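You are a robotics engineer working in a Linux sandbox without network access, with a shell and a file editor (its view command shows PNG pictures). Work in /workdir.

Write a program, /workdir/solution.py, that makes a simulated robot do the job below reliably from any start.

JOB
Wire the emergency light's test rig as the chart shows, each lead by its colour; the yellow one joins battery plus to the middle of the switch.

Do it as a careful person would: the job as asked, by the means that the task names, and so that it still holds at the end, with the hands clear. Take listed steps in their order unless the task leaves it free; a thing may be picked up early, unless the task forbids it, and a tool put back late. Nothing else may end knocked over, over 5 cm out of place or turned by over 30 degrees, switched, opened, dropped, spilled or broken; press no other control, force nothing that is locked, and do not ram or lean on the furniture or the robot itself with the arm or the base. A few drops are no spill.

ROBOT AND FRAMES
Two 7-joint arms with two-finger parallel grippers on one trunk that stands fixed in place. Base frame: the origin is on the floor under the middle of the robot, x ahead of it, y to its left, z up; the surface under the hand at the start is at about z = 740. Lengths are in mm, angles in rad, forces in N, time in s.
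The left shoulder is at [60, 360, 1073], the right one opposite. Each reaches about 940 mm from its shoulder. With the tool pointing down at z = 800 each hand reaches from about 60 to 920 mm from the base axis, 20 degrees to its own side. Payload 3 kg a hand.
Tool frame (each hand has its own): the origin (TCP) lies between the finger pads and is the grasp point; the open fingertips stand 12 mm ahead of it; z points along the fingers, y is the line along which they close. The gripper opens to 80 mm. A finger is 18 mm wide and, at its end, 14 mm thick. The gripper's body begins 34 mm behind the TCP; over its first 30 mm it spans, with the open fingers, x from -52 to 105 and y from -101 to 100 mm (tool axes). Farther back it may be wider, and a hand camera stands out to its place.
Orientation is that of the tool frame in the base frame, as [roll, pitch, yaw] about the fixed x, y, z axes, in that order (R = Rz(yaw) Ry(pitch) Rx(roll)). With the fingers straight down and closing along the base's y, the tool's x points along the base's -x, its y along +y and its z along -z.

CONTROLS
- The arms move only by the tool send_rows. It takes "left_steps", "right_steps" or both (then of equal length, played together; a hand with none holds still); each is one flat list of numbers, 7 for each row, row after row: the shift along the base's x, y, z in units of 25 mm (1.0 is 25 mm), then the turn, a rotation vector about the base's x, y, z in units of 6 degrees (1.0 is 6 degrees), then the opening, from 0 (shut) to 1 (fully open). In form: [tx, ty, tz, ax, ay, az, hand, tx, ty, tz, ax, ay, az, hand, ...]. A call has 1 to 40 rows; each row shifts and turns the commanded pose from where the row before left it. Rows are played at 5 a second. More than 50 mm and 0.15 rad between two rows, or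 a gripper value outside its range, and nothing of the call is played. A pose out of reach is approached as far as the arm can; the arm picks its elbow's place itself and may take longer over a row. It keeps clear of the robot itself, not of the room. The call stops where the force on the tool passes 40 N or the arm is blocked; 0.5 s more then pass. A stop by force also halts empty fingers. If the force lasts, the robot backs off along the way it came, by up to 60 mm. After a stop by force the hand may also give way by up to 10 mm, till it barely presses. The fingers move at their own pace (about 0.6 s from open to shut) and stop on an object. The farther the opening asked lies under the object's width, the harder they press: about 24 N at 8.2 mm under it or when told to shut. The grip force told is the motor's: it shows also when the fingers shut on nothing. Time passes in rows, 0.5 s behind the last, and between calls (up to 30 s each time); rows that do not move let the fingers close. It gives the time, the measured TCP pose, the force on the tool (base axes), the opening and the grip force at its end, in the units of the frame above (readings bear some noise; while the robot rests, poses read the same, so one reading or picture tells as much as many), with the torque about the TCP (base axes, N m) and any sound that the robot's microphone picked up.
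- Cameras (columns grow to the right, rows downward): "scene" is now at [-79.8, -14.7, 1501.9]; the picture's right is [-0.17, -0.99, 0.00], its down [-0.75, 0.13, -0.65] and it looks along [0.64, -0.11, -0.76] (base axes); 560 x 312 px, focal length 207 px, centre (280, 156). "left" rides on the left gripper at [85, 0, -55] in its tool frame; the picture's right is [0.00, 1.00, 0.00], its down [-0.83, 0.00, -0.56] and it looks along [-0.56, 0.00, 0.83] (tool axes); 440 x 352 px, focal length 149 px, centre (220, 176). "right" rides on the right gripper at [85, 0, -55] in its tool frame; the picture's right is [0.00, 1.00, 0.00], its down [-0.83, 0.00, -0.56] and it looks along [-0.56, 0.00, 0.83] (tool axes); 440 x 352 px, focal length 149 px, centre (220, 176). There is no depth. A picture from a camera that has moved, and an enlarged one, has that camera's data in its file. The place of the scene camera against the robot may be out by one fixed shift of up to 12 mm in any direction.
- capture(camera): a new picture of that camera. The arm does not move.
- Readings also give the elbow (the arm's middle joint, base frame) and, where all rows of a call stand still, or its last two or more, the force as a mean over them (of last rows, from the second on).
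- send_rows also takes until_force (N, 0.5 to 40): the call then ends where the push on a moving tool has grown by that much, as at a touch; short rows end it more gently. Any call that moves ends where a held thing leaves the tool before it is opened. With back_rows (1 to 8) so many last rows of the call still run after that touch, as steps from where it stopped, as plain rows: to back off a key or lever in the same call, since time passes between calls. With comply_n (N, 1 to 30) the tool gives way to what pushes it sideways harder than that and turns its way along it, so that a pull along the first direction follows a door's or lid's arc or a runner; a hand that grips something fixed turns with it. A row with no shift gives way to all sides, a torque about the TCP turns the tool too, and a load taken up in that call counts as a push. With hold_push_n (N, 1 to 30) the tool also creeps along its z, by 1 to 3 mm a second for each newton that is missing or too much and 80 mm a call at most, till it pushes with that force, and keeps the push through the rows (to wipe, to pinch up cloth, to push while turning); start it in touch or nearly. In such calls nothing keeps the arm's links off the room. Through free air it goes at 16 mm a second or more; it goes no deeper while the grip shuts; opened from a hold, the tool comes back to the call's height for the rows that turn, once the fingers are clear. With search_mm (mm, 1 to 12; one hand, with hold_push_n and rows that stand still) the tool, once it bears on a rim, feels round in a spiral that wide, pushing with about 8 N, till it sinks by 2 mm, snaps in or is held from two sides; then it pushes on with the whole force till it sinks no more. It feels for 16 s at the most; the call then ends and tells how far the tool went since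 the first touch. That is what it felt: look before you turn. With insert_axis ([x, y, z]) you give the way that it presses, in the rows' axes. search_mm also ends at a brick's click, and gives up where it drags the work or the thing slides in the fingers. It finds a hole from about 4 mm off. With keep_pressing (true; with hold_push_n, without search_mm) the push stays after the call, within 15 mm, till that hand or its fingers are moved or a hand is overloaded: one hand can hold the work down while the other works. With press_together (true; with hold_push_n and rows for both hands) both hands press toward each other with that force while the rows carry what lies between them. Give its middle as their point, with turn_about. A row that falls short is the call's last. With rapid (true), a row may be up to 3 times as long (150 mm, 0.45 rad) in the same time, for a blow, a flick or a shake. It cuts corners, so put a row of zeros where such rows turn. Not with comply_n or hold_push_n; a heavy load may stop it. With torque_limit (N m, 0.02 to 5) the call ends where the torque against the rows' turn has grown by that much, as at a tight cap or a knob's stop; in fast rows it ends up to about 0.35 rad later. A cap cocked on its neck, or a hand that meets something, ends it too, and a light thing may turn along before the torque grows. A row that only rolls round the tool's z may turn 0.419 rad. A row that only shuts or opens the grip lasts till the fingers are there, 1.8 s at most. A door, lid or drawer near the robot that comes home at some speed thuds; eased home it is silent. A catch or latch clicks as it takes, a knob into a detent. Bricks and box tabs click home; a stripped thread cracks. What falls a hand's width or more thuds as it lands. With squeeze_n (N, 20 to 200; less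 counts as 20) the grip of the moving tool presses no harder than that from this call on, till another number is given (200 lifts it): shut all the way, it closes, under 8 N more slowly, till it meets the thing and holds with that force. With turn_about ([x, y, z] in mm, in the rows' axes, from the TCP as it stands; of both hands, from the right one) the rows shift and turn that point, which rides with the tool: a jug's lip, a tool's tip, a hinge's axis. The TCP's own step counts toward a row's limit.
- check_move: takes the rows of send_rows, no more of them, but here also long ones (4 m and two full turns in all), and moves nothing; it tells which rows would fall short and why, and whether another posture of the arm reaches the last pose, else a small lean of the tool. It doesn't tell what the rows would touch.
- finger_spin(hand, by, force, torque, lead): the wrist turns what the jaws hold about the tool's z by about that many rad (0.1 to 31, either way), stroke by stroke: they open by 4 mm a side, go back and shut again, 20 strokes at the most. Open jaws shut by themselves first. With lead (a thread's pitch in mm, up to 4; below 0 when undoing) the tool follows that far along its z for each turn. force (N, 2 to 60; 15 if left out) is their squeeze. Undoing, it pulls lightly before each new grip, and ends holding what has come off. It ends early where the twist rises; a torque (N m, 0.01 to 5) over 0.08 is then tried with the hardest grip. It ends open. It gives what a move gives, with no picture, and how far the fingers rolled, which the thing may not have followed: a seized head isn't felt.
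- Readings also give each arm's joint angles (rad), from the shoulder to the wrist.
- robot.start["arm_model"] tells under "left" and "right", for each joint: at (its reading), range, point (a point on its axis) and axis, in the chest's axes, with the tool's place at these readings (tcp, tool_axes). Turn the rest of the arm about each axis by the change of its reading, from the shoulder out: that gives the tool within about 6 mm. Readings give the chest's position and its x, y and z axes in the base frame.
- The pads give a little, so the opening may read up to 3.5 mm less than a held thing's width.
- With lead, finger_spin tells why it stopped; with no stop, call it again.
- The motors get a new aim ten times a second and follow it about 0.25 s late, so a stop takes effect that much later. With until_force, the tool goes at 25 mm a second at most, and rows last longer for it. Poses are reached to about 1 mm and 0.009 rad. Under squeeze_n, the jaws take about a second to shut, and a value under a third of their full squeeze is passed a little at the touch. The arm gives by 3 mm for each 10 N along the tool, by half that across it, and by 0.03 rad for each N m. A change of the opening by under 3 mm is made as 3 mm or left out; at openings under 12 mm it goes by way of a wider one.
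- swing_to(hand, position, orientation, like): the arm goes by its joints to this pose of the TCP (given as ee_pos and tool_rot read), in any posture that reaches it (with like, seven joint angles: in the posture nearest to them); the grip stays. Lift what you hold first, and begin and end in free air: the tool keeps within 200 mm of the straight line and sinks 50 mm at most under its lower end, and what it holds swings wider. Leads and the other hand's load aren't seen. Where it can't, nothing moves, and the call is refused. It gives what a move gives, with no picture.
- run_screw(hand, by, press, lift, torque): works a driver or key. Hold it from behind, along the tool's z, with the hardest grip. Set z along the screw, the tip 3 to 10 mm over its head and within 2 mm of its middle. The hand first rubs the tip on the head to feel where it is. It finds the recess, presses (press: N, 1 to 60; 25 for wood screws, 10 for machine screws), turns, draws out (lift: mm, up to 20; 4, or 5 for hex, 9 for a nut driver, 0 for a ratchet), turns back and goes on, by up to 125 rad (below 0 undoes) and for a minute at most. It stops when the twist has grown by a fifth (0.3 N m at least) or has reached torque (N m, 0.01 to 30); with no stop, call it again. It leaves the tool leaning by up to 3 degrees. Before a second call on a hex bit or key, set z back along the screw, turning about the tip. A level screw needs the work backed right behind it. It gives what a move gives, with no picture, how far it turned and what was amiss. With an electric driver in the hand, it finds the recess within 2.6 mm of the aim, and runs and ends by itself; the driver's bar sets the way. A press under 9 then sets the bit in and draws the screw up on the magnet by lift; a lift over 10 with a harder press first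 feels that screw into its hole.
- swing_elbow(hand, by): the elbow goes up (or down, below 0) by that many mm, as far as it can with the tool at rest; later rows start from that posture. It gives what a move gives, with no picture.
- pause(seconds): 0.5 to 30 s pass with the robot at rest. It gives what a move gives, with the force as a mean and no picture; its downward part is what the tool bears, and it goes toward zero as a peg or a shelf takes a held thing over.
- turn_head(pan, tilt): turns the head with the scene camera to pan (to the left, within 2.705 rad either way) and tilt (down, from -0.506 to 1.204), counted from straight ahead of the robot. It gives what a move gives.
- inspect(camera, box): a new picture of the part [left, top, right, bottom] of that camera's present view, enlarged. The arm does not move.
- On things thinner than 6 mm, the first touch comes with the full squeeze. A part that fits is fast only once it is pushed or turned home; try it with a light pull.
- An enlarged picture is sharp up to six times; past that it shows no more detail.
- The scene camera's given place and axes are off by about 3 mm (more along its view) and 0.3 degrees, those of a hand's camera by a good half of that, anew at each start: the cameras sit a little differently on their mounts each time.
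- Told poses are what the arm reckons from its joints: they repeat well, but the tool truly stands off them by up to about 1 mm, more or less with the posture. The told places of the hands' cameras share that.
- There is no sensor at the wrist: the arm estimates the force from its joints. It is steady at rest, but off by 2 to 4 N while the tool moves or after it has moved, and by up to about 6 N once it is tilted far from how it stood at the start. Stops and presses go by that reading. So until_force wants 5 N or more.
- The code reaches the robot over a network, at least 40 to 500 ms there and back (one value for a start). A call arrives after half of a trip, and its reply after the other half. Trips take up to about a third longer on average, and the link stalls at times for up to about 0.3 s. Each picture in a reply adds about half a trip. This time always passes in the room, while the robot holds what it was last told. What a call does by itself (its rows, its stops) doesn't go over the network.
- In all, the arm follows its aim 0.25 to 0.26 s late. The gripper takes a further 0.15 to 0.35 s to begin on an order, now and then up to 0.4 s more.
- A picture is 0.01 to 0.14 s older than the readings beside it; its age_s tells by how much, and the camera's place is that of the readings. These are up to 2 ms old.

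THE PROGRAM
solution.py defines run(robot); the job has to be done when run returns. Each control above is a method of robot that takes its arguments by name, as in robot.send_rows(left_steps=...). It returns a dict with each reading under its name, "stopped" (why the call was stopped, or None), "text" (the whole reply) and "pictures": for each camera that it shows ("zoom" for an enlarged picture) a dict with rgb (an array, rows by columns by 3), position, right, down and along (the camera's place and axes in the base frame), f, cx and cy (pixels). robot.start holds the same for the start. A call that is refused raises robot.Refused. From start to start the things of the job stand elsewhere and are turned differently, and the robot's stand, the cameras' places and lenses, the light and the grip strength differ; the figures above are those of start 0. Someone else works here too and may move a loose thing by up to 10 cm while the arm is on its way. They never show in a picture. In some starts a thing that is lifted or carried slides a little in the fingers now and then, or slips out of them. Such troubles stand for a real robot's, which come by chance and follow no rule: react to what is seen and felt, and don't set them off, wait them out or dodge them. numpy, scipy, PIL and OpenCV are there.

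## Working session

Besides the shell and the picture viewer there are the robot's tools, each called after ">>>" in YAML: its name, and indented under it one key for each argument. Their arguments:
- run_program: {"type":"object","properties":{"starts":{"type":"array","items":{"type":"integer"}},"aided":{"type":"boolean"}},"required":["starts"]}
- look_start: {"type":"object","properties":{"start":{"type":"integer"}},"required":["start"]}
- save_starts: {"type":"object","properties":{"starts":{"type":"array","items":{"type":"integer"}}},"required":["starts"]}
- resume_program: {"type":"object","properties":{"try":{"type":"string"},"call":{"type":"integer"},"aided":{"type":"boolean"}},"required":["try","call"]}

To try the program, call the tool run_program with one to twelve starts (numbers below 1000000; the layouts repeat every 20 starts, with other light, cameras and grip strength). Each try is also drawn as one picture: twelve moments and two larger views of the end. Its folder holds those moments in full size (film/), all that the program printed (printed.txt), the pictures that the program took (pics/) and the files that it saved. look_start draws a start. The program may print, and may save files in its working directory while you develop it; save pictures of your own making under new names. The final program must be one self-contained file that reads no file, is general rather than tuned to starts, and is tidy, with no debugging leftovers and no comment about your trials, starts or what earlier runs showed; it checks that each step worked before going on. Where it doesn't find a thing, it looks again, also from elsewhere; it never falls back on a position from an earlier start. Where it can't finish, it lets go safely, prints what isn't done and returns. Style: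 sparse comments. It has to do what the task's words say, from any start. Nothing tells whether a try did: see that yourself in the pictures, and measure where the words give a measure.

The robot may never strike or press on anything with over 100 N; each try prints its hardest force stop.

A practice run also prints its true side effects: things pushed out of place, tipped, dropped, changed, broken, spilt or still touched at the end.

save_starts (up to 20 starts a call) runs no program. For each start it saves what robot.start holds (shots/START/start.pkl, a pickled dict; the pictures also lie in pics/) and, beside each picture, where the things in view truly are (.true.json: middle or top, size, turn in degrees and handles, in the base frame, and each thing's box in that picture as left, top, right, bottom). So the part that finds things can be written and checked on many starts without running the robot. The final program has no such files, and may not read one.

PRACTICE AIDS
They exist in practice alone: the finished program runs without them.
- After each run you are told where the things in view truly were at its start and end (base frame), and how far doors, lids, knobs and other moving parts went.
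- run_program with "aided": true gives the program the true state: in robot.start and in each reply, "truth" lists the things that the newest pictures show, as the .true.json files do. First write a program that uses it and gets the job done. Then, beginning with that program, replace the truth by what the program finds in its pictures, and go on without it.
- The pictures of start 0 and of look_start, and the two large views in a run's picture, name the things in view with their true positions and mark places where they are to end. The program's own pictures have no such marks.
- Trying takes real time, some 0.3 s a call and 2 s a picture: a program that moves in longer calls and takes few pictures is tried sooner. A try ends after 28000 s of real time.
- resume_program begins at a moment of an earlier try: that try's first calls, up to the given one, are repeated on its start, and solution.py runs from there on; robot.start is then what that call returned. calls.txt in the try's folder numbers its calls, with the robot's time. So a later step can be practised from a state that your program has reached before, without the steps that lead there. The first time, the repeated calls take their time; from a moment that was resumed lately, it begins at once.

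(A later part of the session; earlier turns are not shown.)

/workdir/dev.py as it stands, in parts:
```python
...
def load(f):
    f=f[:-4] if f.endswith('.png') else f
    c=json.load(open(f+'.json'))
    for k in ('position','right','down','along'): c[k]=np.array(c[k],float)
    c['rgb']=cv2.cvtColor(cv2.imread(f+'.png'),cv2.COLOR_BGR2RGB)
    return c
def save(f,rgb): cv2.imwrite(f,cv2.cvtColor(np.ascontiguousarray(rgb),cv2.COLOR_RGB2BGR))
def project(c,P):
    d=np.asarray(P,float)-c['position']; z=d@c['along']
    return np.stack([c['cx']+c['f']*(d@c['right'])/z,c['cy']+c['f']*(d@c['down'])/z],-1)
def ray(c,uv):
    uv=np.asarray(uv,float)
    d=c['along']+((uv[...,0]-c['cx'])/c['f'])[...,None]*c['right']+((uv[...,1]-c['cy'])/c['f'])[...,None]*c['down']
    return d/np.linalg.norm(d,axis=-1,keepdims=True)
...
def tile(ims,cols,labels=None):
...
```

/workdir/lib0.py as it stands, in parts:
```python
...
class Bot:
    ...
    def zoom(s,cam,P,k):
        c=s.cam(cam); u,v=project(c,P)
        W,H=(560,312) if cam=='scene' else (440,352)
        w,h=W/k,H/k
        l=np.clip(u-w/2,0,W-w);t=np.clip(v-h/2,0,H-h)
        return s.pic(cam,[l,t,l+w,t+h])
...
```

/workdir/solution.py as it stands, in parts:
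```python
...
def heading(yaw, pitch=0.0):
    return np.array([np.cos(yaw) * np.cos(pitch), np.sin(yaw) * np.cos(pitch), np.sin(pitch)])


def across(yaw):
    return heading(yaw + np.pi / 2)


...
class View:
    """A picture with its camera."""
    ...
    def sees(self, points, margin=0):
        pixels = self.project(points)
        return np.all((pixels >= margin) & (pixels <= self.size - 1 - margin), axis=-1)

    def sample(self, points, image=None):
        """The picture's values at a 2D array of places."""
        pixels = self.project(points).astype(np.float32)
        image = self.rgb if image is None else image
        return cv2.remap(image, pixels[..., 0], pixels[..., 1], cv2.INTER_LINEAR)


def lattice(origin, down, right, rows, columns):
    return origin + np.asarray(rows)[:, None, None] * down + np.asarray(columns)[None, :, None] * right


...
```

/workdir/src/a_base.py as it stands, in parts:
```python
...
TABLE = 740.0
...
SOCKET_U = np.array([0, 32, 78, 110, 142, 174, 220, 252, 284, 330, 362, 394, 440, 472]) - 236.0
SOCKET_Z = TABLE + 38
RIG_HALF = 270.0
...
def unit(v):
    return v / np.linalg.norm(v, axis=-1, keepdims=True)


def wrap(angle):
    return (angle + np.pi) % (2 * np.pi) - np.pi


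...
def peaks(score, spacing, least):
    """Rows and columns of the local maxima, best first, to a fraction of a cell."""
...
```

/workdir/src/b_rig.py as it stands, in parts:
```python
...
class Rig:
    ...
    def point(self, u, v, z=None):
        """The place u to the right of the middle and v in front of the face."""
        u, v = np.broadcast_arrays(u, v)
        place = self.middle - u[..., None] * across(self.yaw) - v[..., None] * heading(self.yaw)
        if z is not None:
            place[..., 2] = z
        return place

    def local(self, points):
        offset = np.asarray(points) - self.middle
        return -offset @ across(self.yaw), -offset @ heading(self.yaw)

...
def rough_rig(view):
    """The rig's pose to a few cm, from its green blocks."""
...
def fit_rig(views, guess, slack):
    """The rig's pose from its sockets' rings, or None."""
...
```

View /workdir/pics/m.png

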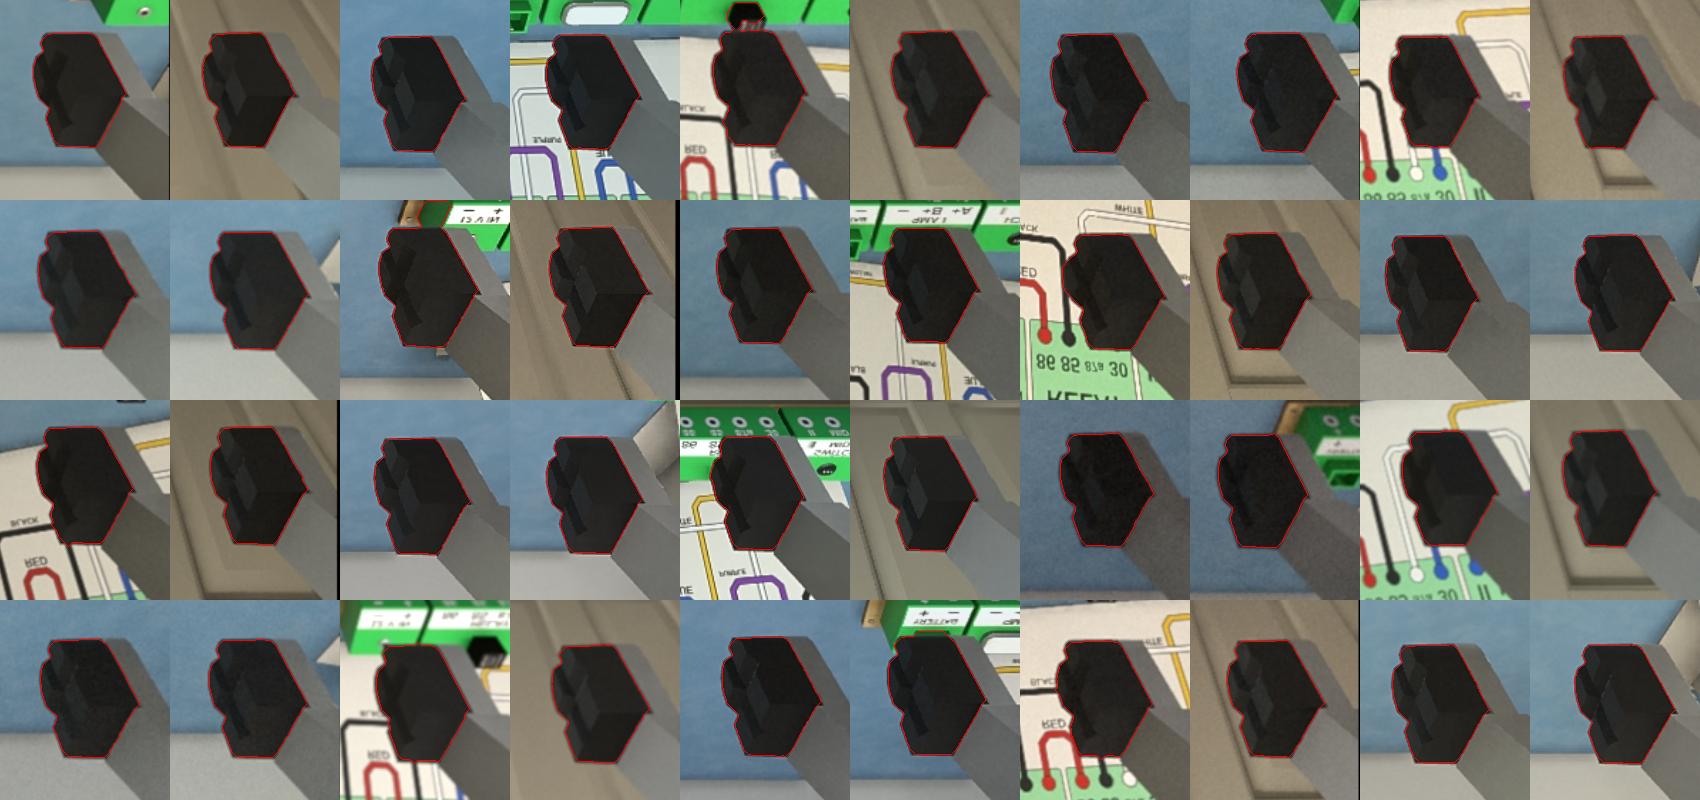

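```bash
cd /workdir; cat > t7.py <<'EOF'
from dev import *
import solution as S
np.set_printoptions(suppress=True,precision=2,linewidth=170)
def truth(i):
    T=json.load(open(f'shots/{i%20}/pics/000_scene.true.json'))['things']
    return [(t['name'].split()[0],np.array(t['centre']),np.radians(t['yaw']+90)) for t in T if 'plug' in t['name']]
if __name__=='__main__':
    acc={}
    for i in range(1,21):
        d=glob.glob(f'runs/00[78]_start{i}')[0]
        Z=sorted(glob.glob(d+'/pics/*zoom.png'))
        for f in Z[5:7]+Z[9:12:2]:
            v=S.View(load(f))
            for n,c,yaw in truth(i):
                if not v.sees(c,25): continue
                if v.ray(v.project(c))[0]/-v.ray(v.project(c))[2]>1.1: continue
                g=S.lattice(c,S.heading(yaw),S.across(yaw),np.arange(-30,31.),np.arange(-30,31.))
                o=v.sample(g).astype(float); bg=np.median(o.reshape(-1,3),0)
                dist=np.abs(o[20:38]-bg).sum(2).mean(0); k=25+np.convolve(dist,np.ones(9),'same')[25:36].argmax()
                p=o[20:38,k-2:k+3].reshape(-1,3).mean(0)
                acc.setdefault(n,[]).append([*np.log((p+8)/(bg+8)),*bg])
            o=v.rgb.astype(float); y=(o[...,0]>1.8*o[...,2]+10)&(o[...,1]>1.5*o[...,2])&(o[...,0]>o[...,1])
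            y=cv2.erode(y.astype(np.uint8),np.ones((5,5)))>0
            if y.sum()>20:
                r,c=np.argwhere(y)[y.sum()//2]; bg=np.median(o[max(r-25,0):r+25,max(c-25,0):c+25].reshape(-1,3),0)
                acc.setdefault('yellow',[]).append([*np.log((np.median(o[y],0)+8)/(bg+8)),*bg])
    for n,a in acc.items():
        a=np.array(a); L=a[:,:3].mean(1); f=np.c_[L,a[:,0]-a[:,2],a[:,1]-(a[:,0]+a[:,2])/2]
        print(n,len(a),np.median(a[:,:3],0),'L,rb,g',np.percentile(f,[2,50,98],axis=0).T.tolist().__repr__()[:0],*np.percentile(f,[2,50,98],axis=0).T)
    a=np.log(np.vstack([np.array(a)[:,3:] for a in acc.values()])+8); print(np.exp(np.percentile(a,[0,50,100],axis=0))-8); print(np.percentile(np.c_[a[:,0]-a[:,2],a[:,1]-(a[:,0]+a[:,2])/2],[0,2,50,98,100],axis=0))
EOF
python3 t7.py
```

```text
white 41 [0.78 0.56 0.39] L,rb,g  [0.53 0.58 0.62] [0.34 0.39 0.41] [-0.03 -0.02 -0.01]
red 51 [ 0.58 -0.8  -1.07] L,rb,g  [-0.57 -0.43 -0.14] [1.46 1.63 1.82] [-0.6  -0.55 -0.5 ]
black 53 [-0.88 -1.09 -1.22] L,rb,g  [-1.5  -1.06 -0.82] [0.27 0.34 0.38] [-0.04 -0.02  0.  ]
blue 75 [-1.08 -0.83 -0.41] L,rb,g  [-1.03 -0.78 -0.34] [-0.94 -0.71 -0.48] [-0.09 -0.06 -0.04]
purple 59 [-0.13 -0.81 -0.22] L,rb,g  [-0.81 -0.42 -0.  ] [0.03 0.09 0.13] [-0.78 -0.71 -0.34]
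yellow 27 [ 0.67  0.27 -1.14] L,rb,g  [-0.37 -0.05  0.04] [1.02 1.81 1.98] [0.2  0.51 0.6 ]
[[ 42.  46.  36.]
 [103. 127. 142.]
 [133. 161. 184.]]
[[-0.47 -0.06]
 [-0.43 -0.03]
 [-0.3   0.04]
 [-0.13  0.07]
 [ 0.93  0.46]]
```

```bash
cd /workdir; sed -i 's/SOCKET_Z = TABLE + 38/SOCKET_Z = TABLE + 36/' src/a_base.py; cat > src/c_plugs.py <<'EOF'
# Log colour of each lead against the bench: brightness, red over blue, green over both.
TINTS = {
    "white": (0.58, 0.39, -0.02), "red": (-0.43, 1.63, -0.55), "black": (-1.06, 0.34, -0.02),
    "blue": (-0.72, -0.71, -0.06), "purple": (-0.42, 0.09, -0.71), "yellow": (-0.05, 1.8, 0.51),
}
PLUG_RADIUS, PLUG_HALF, PIN_TIP = 6.0, 15.0, 25.0
LYING = TABLE + PLUG_RADIUS


@dataclass
class Plug:
    """The middle of a plug's body and the way its pin points."""
    colour: str
    middle: np.ndarray
    yaw: float
    pitch: float = 0.0
    misfit: float = 0.0

    def along(self, distance):
        return self.middle + np.multiply.outer(distance, heading(self.yaw, self.pitch))


def log_colour(rgb):
    r, g, b = np.log(cv2.GaussianBlur(rgb.astype(np.float32), (0, 0), 0.7) + 8).transpose(2, 0, 1)
    return np.dstack([(r + g + b) / 3, r - b, g - (r + b) / 2])


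def bench_tint(view, rig):
    zone = rig.point(*np.meshgrid(np.arange(-280, 280, 5.0), np.arange(30, 260, 5.0)), TABLE)
    return np.median(view.sample(zone, log_colour(view.rgb))[view.sees(zone)], axis=0)


def smooth_step(x, low, high):
    return np.clip((x - low) / (high - low), 0, 1).astype(np.float32)


class Sight:
    """A view, with how much of each pixel is covered by each lead's colour or by anything at all."""

    def __init__(self, view, bench):
        self.view = view
        colour = log_colour(view.rgb)
        bare = ((np.abs(colour[..., 1] - bench[1]) < 0.13) & (np.abs(colour[..., 2] - bench[2]) < 0.08)).astype(np.float32)
        reach = np.clip(9 * view.f / (view.eye[2] - TABLE), 6, 30)
        total, weight = 1e-5 * bench[0], 1e-5
        for sigma, share in ((reach, 1.0), (3 * reach, 0.05)):
            total = total + share * cv2.GaussianBlur(bare * colour[..., 0], (0, 0), sigma)
            weight = weight + share * cv2.GaussianBlur(bare, (0, 0), sigma)
        colour[..., 0] -= total / weight
        colour[..., 1:] -= bench[1:]
        scale = np.array([0.55, 1.0, 1.5], np.float32)
        colour *= scale
        tints = np.array(list(TINTS.values()), np.float32) * scale
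        amount = np.clip(colour @ tints.T / np.sum(tints ** 2, axis=1), 0, 1.8)
        off = np.linalg.norm(colour[..., None, :] - amount[..., None] * tints, axis=-1)
        nearest = off.argmin(axis=-1)
        self.cover = {name: smooth_step(amount[..., k], 0.25, 0.65) * (nearest == k) * smooth_step(off[..., k], 0.55, 0.4)
                      for k, name in enumerate(TINTS)}
        self.clutter = np.maximum(sum(self.cover.values()), smooth_step(np.hypot(colour[..., 1], colour[..., 2]), 0.2, 0.35))


def outline_distance(plug, eye, rays):
    """How far rays pass outside the coloured part of a plug, and where along its axis."""
    axis = heading(plug.yaw, plug.pitch)
    offset = eye - plug.middle
    cos = rays @ axis
    sin = np.sqrt(np.maximum(1 - cos ** 2, 1e-4))
    aside = np.abs(rays @ np.cross(axis, offset)) / sin
    along = (offset @ axis - cos * (rays @ offset)) / sin ** 2

    def barrel(first, last, radius):
        bulge = np.sqrt(np.maximum(radius ** 2 - aside ** 2, 0)) * np.abs(cos)
        return np.maximum(aside - radius, np.maximum(first - along, along - last) * sin - bulge)

    sleeve = barrel(-PIN_TIP, -PLUG_HALF, np.interp(along, [-PIN_TIP, -PLUG_HALF], [2.7, 4.0]))
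    coloured = np.minimum(np.minimum(barrel(-PLUG_HALF, PLUG_HALF, PLUG_RADIUS), sleeve), barrel(-60, 0, 1.9))
    return coloured, barrel(0, PIN_TIP, 3.0), along


def fit_plug(sights, plug, free_height=False):
    """Fit a plug's outline to what the sights show, flat on the bench or in any attitude."""
    def posed(x):
        height, pitch = x[3:] if free_height else (plug.middle[2], plug.pitch)
        return Plug(plug.colour, np.array([x[0], x[1], height]), wrap(x[2]), pitch)

    x = np.array([*plug.middle[:2], plug.yaw, plug.middle[2], plug.pitch][:5 if free_height else 3])
    for softness in (1.3, 0.7):
        now, data = posed(x), []
        for sight in sights:
            view, axis = sight.view, heading(now.yaw, now.pitch)
            places = lattice(now.middle, axis, unit(np.cross(axis, view.eye - now.middle)),
                             np.arange(-38, 38, 1.5), np.arange(-11, 11.1, 1.0))
            cover, clutter = view.sample(places, sight.cover[plug.colour]), view.sample(places, sight.clutter)
            rays = unit(places - view.eye)
            coloured, pin, along = outline_distance(now, view.eye, rays)
            weight = view.sees(places) * (1 - 0.85 * smooth_step(clutter - cover, 0.3, 0.7))
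            weight *= np.where((pin < 1) & (coloured > 0), 0.35 if plug.colour in ("black", "white") else 1.0, 1.0)
            weight *= np.where(along < -28, 0.6, 1.0)
            blur = np.hypot(softness, 0.5 * np.linalg.norm(view.eye - now.middle) / view.f)
            data.append((view.eye, rays.reshape(-1, 3), cover.ravel(), weight.ravel(), blur))

        def errors(y):
            trial = posed(y)
            parts = [weight * (0.5 - 0.5 * np.tanh(outline_distance(trial, eye, rays)[0] / blur) - cover)
                     for eye, rays, cover, weight, blur in data]
            return np.concatenate([*parts, 0.05 * (y[3:4] - LYING), 1.0 * y[4:]])

        x = x + least_squares(lambda step: errors(x + step), np.zeros(len(x)), x_scale=[1, 1, 0.05, 1, 0.05][:len(x)],
                              ftol=1e-3, max_nfev=15).x
    result = posed(x)
    result.misfit = np.sum(errors(x) ** 2) / max(sum(np.sum(weight ** 2 * cover) for _, _, cover, weight, _ in data), 1)
    return result


def plug_kernels(cell):
    a, b = np.mgrid[-21:21.01:cell, -21:21.01:cell]
    for yaw in np.arange(0, np.pi, np.pi / 12):
        along, aside = np.abs(a * np.cos(yaw) + b * np.sin(yaw)), np.abs(b * np.cos(yaw) - a * np.sin(yaw))
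        body, flank = (along < 14) & (aside < 4.6), (along < 14) & (aside > 9) & (aside < 13)
        yield yaw, (body / body.sum() - 0.8 * flank / flank.sum()).astype(np.float32)


def find_plugs(sight, colour, rig, cell=1.5):
    """The plugs of one colour that seem to lie on the bench, likeliest first."""
    view = sight.view
    places = lattice(rig.point(0, 0, LYING), heading(0), across(0), np.arange(-420, 140, cell), np.arange(-600, 600, cell))
    u, v = rig.local(places)
    open_bench = view.sees(places) & ((v > 0) | (np.abs(u) > RIG_HALF))
    if not open_bench.any():
        return []
    box = ndimage.find_objects(open_bench.astype(int))[0]
    places, open_bench = places[box], open_bench[box]
    cover = view.sample(places, sight.cover[colour])
    yaws, kernels = zip(*plug_kernels(cell))
    scores = np.array([cv2.filter2D(cover, -1, kernel) for kernel in kernels])
    plugs = []
    for r, c in np.rint(peaks(scores.max(axis=0) * open_bench, 9, 0.5)[:12]).astype(int):
        if any(np.linalg.norm(p.middle - places[r, c]) < 10 for p in plugs):
            continue
        yaw = yaws[scores[:, r, c].argmax()]
        best = min((fit_plug([sight], Plug(colour, places[r, c] + 2 * heading(way), way)) for way in (yaw, yaw + np.pi)),
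                   key=lambda p: p.misfit)
        if best.misfit < 0.6 and view.sees(best.along([-28, 22])).all():
            plugs.append(best)
    plugs.sort(key=lambda p: p.misfit)
    return [p for k, p in enumerate(plugs) if all(np.linalg.norm(p.middle - q.middle) > 10 for q in plugs[:k])]


EOF
cat src/a_base.py src/b_rig.py src/c_plugs.py > sol_dev.py
cat > t8.py <<'EOF'
from dev import *
import sol_dev as S, time, sys
from t7 import truth
np.set_printoptions(suppress=True,precision=1,linewidth=170)
COL={'white':(255,255,255),'red':(255,0,0),'black':(90,90,90),'blue':(0,80,255),'purple':(200,0,255),'yellow':(255,255,0)}
def paint(s):
    o=np.zeros(s.clutter.shape+(3,))+s.clutter[...,None]*[0,70,0]
    for k,a in s.cover.items(): o=o*(1-a[...,None])+a[...,None]*COL[k]
    return o.astype(np.uint8)
def draw(o,v,p):
    a,b,c=np.rint(v.project(p.along([-15,15,25]))).astype(int); cv2.line(o,a,b,(0,255,0),1); cv2.circle(o,c,2,(0,255,255),-1); cv2.putText(o,'%.2f'%p.misfit,c+[4,4],0,.3,(0,255,255))
if __name__=='__main__':
  ims=[]
  for i in range(1,21):
    d=glob.glob(f'runs/00[78]_start{i}')[0]
    Z=sorted(glob.glob(d+'/pics/*zoom.png'))
    v0=S.View(load(Z[0])); rig=S.fit_rig([v0],S.rough_rig(S.View(load(sorted(glob.glob(d+'/pics/*scene.png'))[1]))),45)
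    T=truth(i); line=f'{i}: '
    for f in Z[2:3]+Z[5:7]:
        v=S.View(load(f)); t0=time.time()
        s=S.Sight(v,S.bench_tint(v,rig)); o=paint(s); P=[p for c in S.TINTS for p in S.find_plugs(s,c,rig)]
        bad=[]
        for p in P:
            draw(o,v,p)
            e=[(np.linalg.norm(p.middle-c),abs(S.wrap(p.yaw-y))) for n,c,y in T if n==p.colour]
            if e and min(e)[0]<20 and min(e)[1]>0.15: bad.append((p.colour,round(min(e)[1],2)))
        line+=f' | {len(P)} max {max(p.misfit for p in P):.2f} {bad} {time.time()-t0:.1f}s'
        if str(i) in sys.argv: ims+= [o]
    print(line)
  save('pics/m.png',tile(ims,3))
EOF
python3 t8.py 7 12 1 16
```

```text
1:  | 22 max 0.60 [] 2.2s | 14 max 0.50 [] 1.5s | 18 max 0.51 [] 1.2s
2:  | 23 max 0.59 [] 1.6s | 14 max 0.51 [] 1.1s | 12 max 0.45 [] 1.0s
3:  | 22 max 0.58 [] 1.5s | 19 max 0.59 [] 1.5s | 12 max 0.54 [] 0.9s
4:  | 19 max 0.47 [] 1.4s | 16 max 0.54 [] 1.4s | 15 max 0.49 [] 1.8s
5:  | 22 max 0.58 [] 2.3s | 14 max 0.57 [] 2.3s | 15 max 0.50 [] 1.5s
6:  | 22 max 0.60 [] 2.1s | 14 max 0.53 [] 1.9s | 12 max 0.51 [] 1.7s
7:  | 19 max 0.43 [] 2.8s | 12 max 0.44 [] 1.7s | 14 max 0.45 [] 1.7s
8:  | 28 max 0.59 [] 2.7s | 15 max 0.58 [] 2.1s | 11 max 0.59 [] 1.4s
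9:  | 23 max 0.57 [] 2.5s | 18 max 0.49 [] 2.1s | 16 max 0.52 [] 1.7s
10:  | 21 max 0.58 [] 2.4s | 12 max 0.50 [] 1.6s | 16 max 0.46 [] 1.9s
11:  | 19 max 0.47 [] 2.6s | 13 max 0.50 [] 1.9s | 11 max 0.49 [] 1.7s
12:  | 26 max 0.59 [('black', np.float64(3.09))] 2.9s | 9 max 0.43 [] 1.8s | 12 max 0.49 [] 1.7s
13:  | 24 max 0.55 [] 2.9s | 17 max 0.53 [] 2.2s | 10 max 0.52 [] 1.9s
14:  | 20 max 0.59 [] 2.7s | 14 max 0.51 [] 1.9s | 8 max 0.42 [] 1.7s
15:  | 31 max 0.59 [] 3.3s | 18 max 0.52 [] 2.6s | 12 max 0.59 [] 1.9s
16:  | 20 max 0.57 [] 2.8s | 14 max 0.48 [] 1.6s | 12 max 0.50 [] 1.7s
17:  | 20 max 0.60 [] 2.9s | 11 max 0.49 [] 1.7s | 9 max 0.42 [] 1.7s
18:  | 22 max 0.60 [] 3.0s | 10 max 0.48 [] 1.7s | 12 max 0.49 [] 1.8s
19:  | 19 max 0.42 [] 2.5s | 13 max 0.48 [] 1.6s | 12 max 0.50 [] 1.7s
20:  | 21 max 0.59 [] 2.8s | 11 max 0.51 [] 2.0s | 10 max 0.44 [] 1.5s
```

View /workdir/pics/m.png

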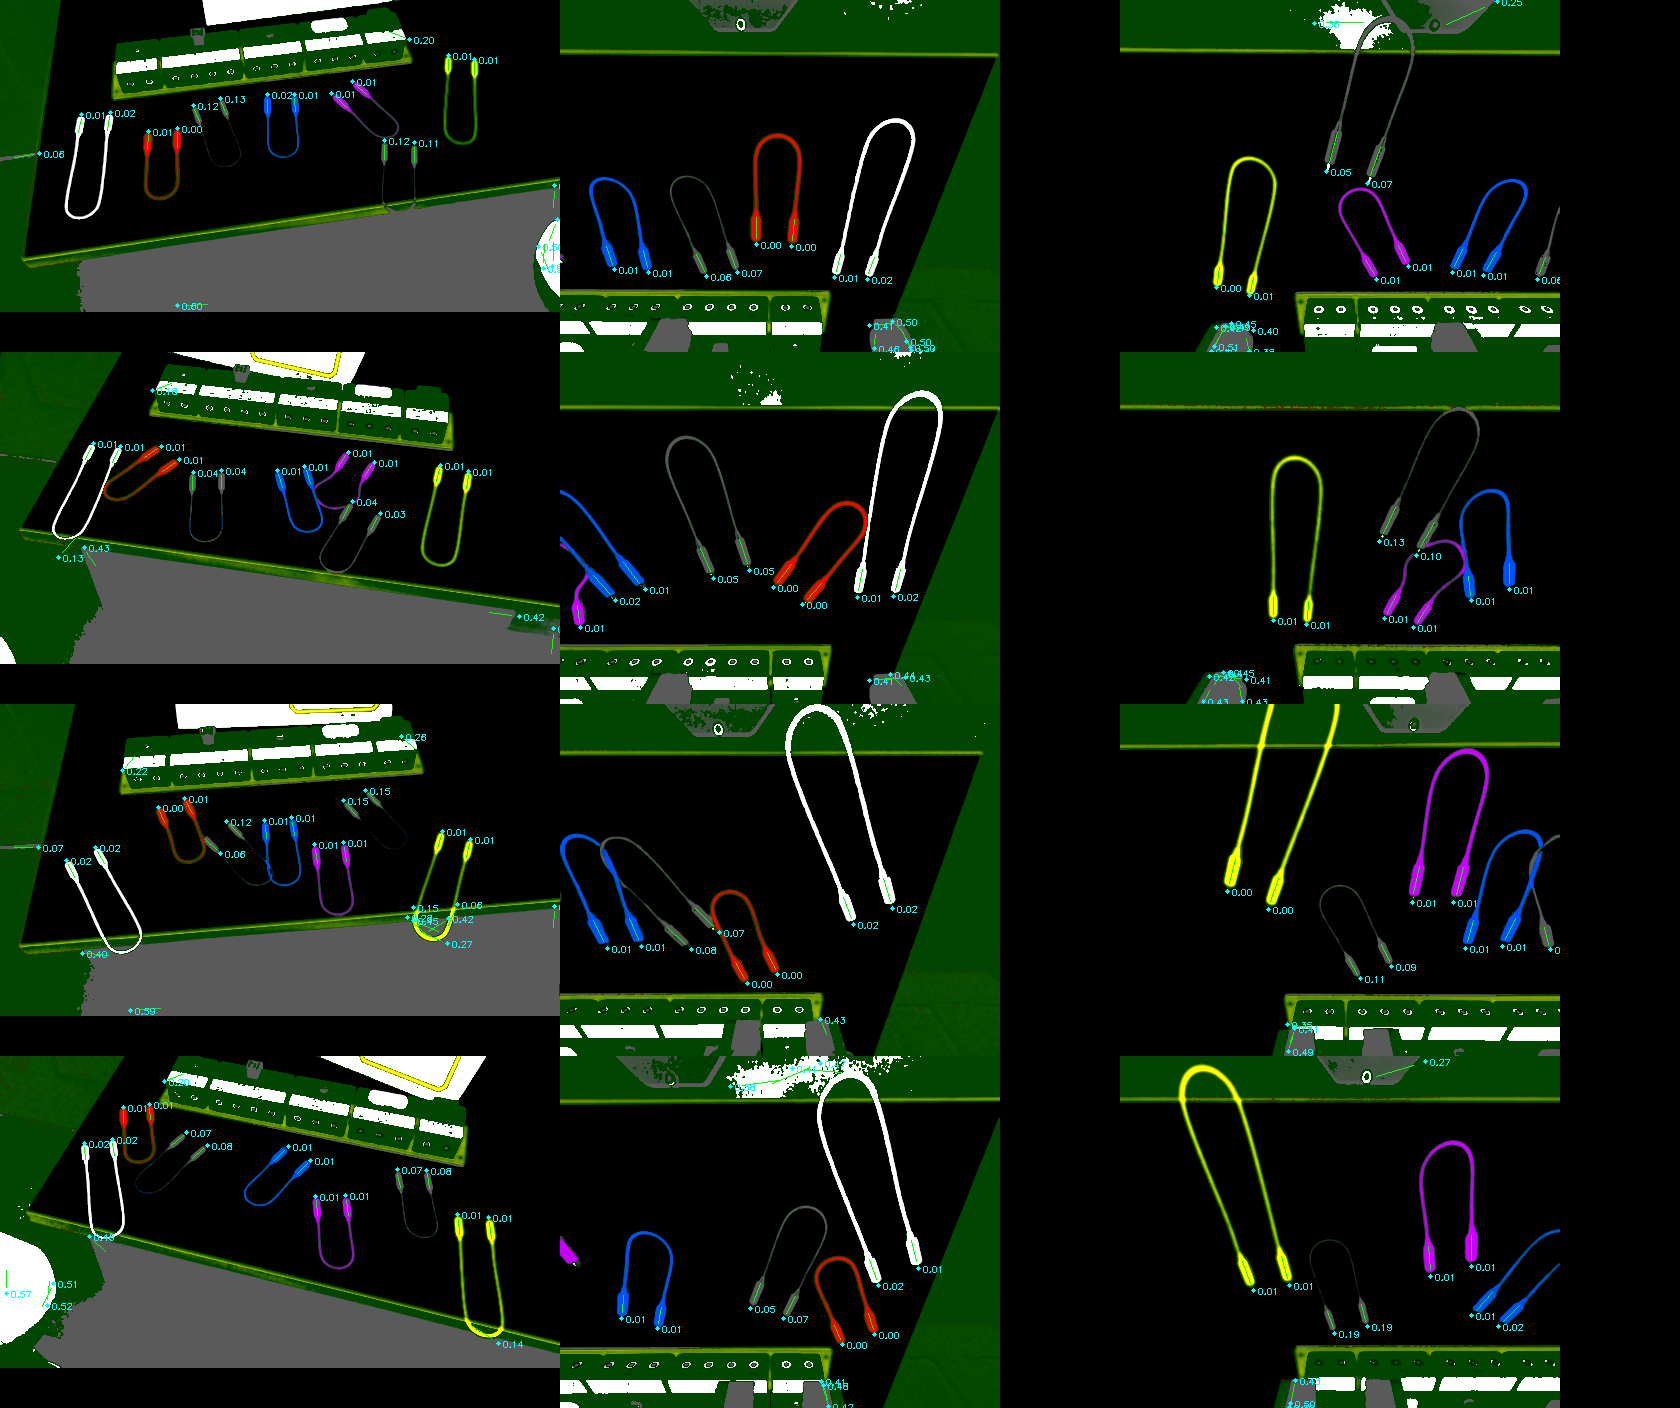

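```bash
cd /workdir && ls && cat src/a_base.py
```

```text
dev.py
exp.py
lib0.py
mont.py
pics
runs
shots
sol_dev.py
solution.py
src
start0
t1.py
t2.py
t3.py
t4.py
t5.py
t6.py
t7.py
t8.py
"""Wire the emergency light's test rig. Lengths are in mm, angles in rad."""
import itertools
from dataclasses import dataclass

import cv2
import numpy as np
from scipy import ndimage
from scipy.optimize import least_squares, minimize
from scipy.spatial.transform import Rotation

TABLE = 740.0
UP = np.array([0.0, 0.0, 1.0])
HANDS = ("left", "right")

# The rig: sockets from left to right, measured from the middle of its face.
SOCKET_U = np.array([0, 32, 78, 110, 142, 174, 220, 252, 284, 330, 362, 394, 440, 472]) - 236.0
SOCKET_Z = TABLE + 36
RIG_HALF = 270.0


class Trouble(Exception):
    """A step did not work."""


def unit(v):
    return v / np.linalg.norm(v, axis=-1, keepdims=True)


def wrap(angle):
    return (angle + np.pi) % (2 * np.pi) - np.pi


def heading(yaw, pitch=0.0):
    return np.array([np.cos(yaw) * np.cos(pitch), np.sin(yaw) * np.cos(pitch), np.sin(pitch)])


def across(yaw):
    return heading(yaw + np.pi / 2)


def fingers_down(yaw):
    """Tool orientation whose camera looks toward this yaw."""
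    return np.column_stack([-heading(yaw), across(yaw), -UP])


class View:
    """A picture with its camera."""

    def __init__(self, picture, shift=0.0):
        self.rgb = np.ascontiguousarray(picture["rgb"])
        self.eye = np.array(picture["position"], float) + shift
        self.axes = np.array([picture[k] for k in ("right", "down", "along")], float)
        self.f = float(picture["f"])
        self.centre = np.array([picture["cx"], picture["cy"]], float) - 0.5
        self.size = np.array(self.rgb.shape[1::-1])

    def project(self, points):
        local = (np.asarray(points) - self.eye) @ self.axes.T
        return self.centre + self.f * local[..., :2] / np.maximum(local[..., 2:], 1e-3)

    def ray(self, pixels):
        flat = (np.asarray(pixels, float) - self.centre) / self.f
        return flat @ self.axes[:2] + self.axes[2]

    def on_level(self, pixels, z):
        rays = self.ray(pixels)
        return self.eye + rays * ((z - self.eye[2]) / np.minimum(rays[..., 2:], -1e-3))

    def sees(self, points, margin=0):
        pixels = self.project(points)
        return np.all((pixels >= margin) & (pixels <= self.size - 1 - margin), axis=-1)

    def sample(self, points, image=None):
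        """The picture's values at a 2D array of places."""
        pixels = self.project(points).astype(np.float32)
        image = self.rgb if image is None else image
        return cv2.remap(image, pixels[..., 0], pixels[..., 1], cv2.INTER_LINEAR)


def lattice(origin, down, right, rows, columns):
    return origin + np.asarray(rows)[:, None, None] * down + np.asarray(columns)[None, :, None] * right


def peaks(score, spacing, least):
    """Rows and columns of the local maxima, best first, to a fraction of a cell."""
    found = np.argwhere((score == ndimage.maximum_filter(score, spacing)) & (score > least))
    found = found[np.all((found > 0) & (found < np.array(score.shape) - 1), axis=1)]
    result = []
    for r, c in sorted(found, key=lambda rc: -score[tuple(rc)]):
        result.append((r + vertex(*score[r - 1:r + 2, c]), c + vertex(*score[r, c - 1:c + 2])))
    return np.array(result).reshape(-1, 2)


def vertex(before, top, after):
    return 0.5 * (before - after) / min(before - 2 * top + after, -1e-9)


class Body:
    """The robot's arms and cameras."""

    def __init__(self, robot):
        self.robot = robot
        self.state = robot.start
        self.opening = {hand: 80.0 for hand in HANDS}
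        self.lens = {name: View(p) for name, p in robot.start["pictures"].items()}
        self.mount_error = {hand: np.zeros(3) for hand in HANDS}
        self.mount = {}
        for hand in HANDS:
            turn = self.turn(hand)
            self.mount[hand] = ((self.lens[hand].eye - self.place(hand)) @ turn, self.lens[hand].axes @ turn)

    def place(self, hand):
        return np.array(self.state[hand + "_ee_pos"], float)

    def turn(self, hand):
        return Rotation.from_euler("xyz", self.state[hand + "_tool_rot"]).as_matrix()

    def yaw(self, hand):
        forward = -self.turn(hand)[:, 0]
        return np.arctan2(forward[1], forward[0])

    def width(self, hand):
        return self.state[hand + "_opening"]

    def force(self, hand):
        return np.array(self.state[hand + "_force"], float)

    def rows(self, hand, path, speed):
        """Rows through the (place, yaw) points of a path, at about this speed in mm/s."""
        place, turn, rows = self.place(hand), self.turn(hand), []
        for goal, yaw in path:
            goal_turn = turn if yaw is None else fingers_down(yaw)
            spin = Rotation.from_matrix(goal_turn @ turn.T).as_rotvec()
            count = int(np.ceil(max(np.linalg.norm(goal - place) / (speed / 5), np.linalg.norm(spin) / 0.14, 1)))
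            row = [*(goal - place) / count / 25, *np.degrees(spin) / count / 6, self.opening[hand] / 80]
            rows += [row] * count
            place, turn = goal, goal_turn
        return rows

    def play(self, rows, **options):
        count = max(len(r) for r in rows.values())
        rows = {hand: r + [[0] * 6 + r[-1][6:]] * (count - len(r)) for hand, r in rows.items()}
        for first in range(0, count, 40):
            steps = {hand + "_steps": np.ravel(r[first:first + 40]).astype(float).tolist() for hand, r in rows.items()}
            self.state = self.robot.send_rows(**steps, **options)
            if self.state["stopped"]:
                break
        return self.state

    def follow(self, hand, path, speed=200.0, **options):
        return self.play({hand: self.rows(hand, path, speed)}, **options)

    def go(self, hand, place, yaw=None, speed=200.0, **options):
        return self.follow(hand, [(place, yaw)], speed, **options)

    def grip(self, hand, opening):
        self.opening[hand] = opening
        return self.play({hand: [[0] * 6 + [opening / 80]]})

    def look(self, camera, at=None, zoom=1.0):
        """A picture, enlarged about the place `at` if one is given."""
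        lens, shift = self.lens[camera], 0.0
        if camera in HANDS:
            turn = self.turn(camera)
            lens.eye = self.place(camera) + turn @ self.mount[camera][0]
            lens.axes = self.mount[camera][1] @ turn.T
            shift = turn @ self.mount_error[camera]
        if at is None:
            return View(self.robot.capture(camera=camera)["pictures"][camera], shift)
        size = lens.size / zoom
        corner = np.clip(lens.project(at) - size / 2, 0, lens.size - size)
        box = [float(v) for v in (*corner, *(corner + size))]
        return View(self.robot.inspect(camera=camera, box=box)["pictures"]["zoom"], shift)
```

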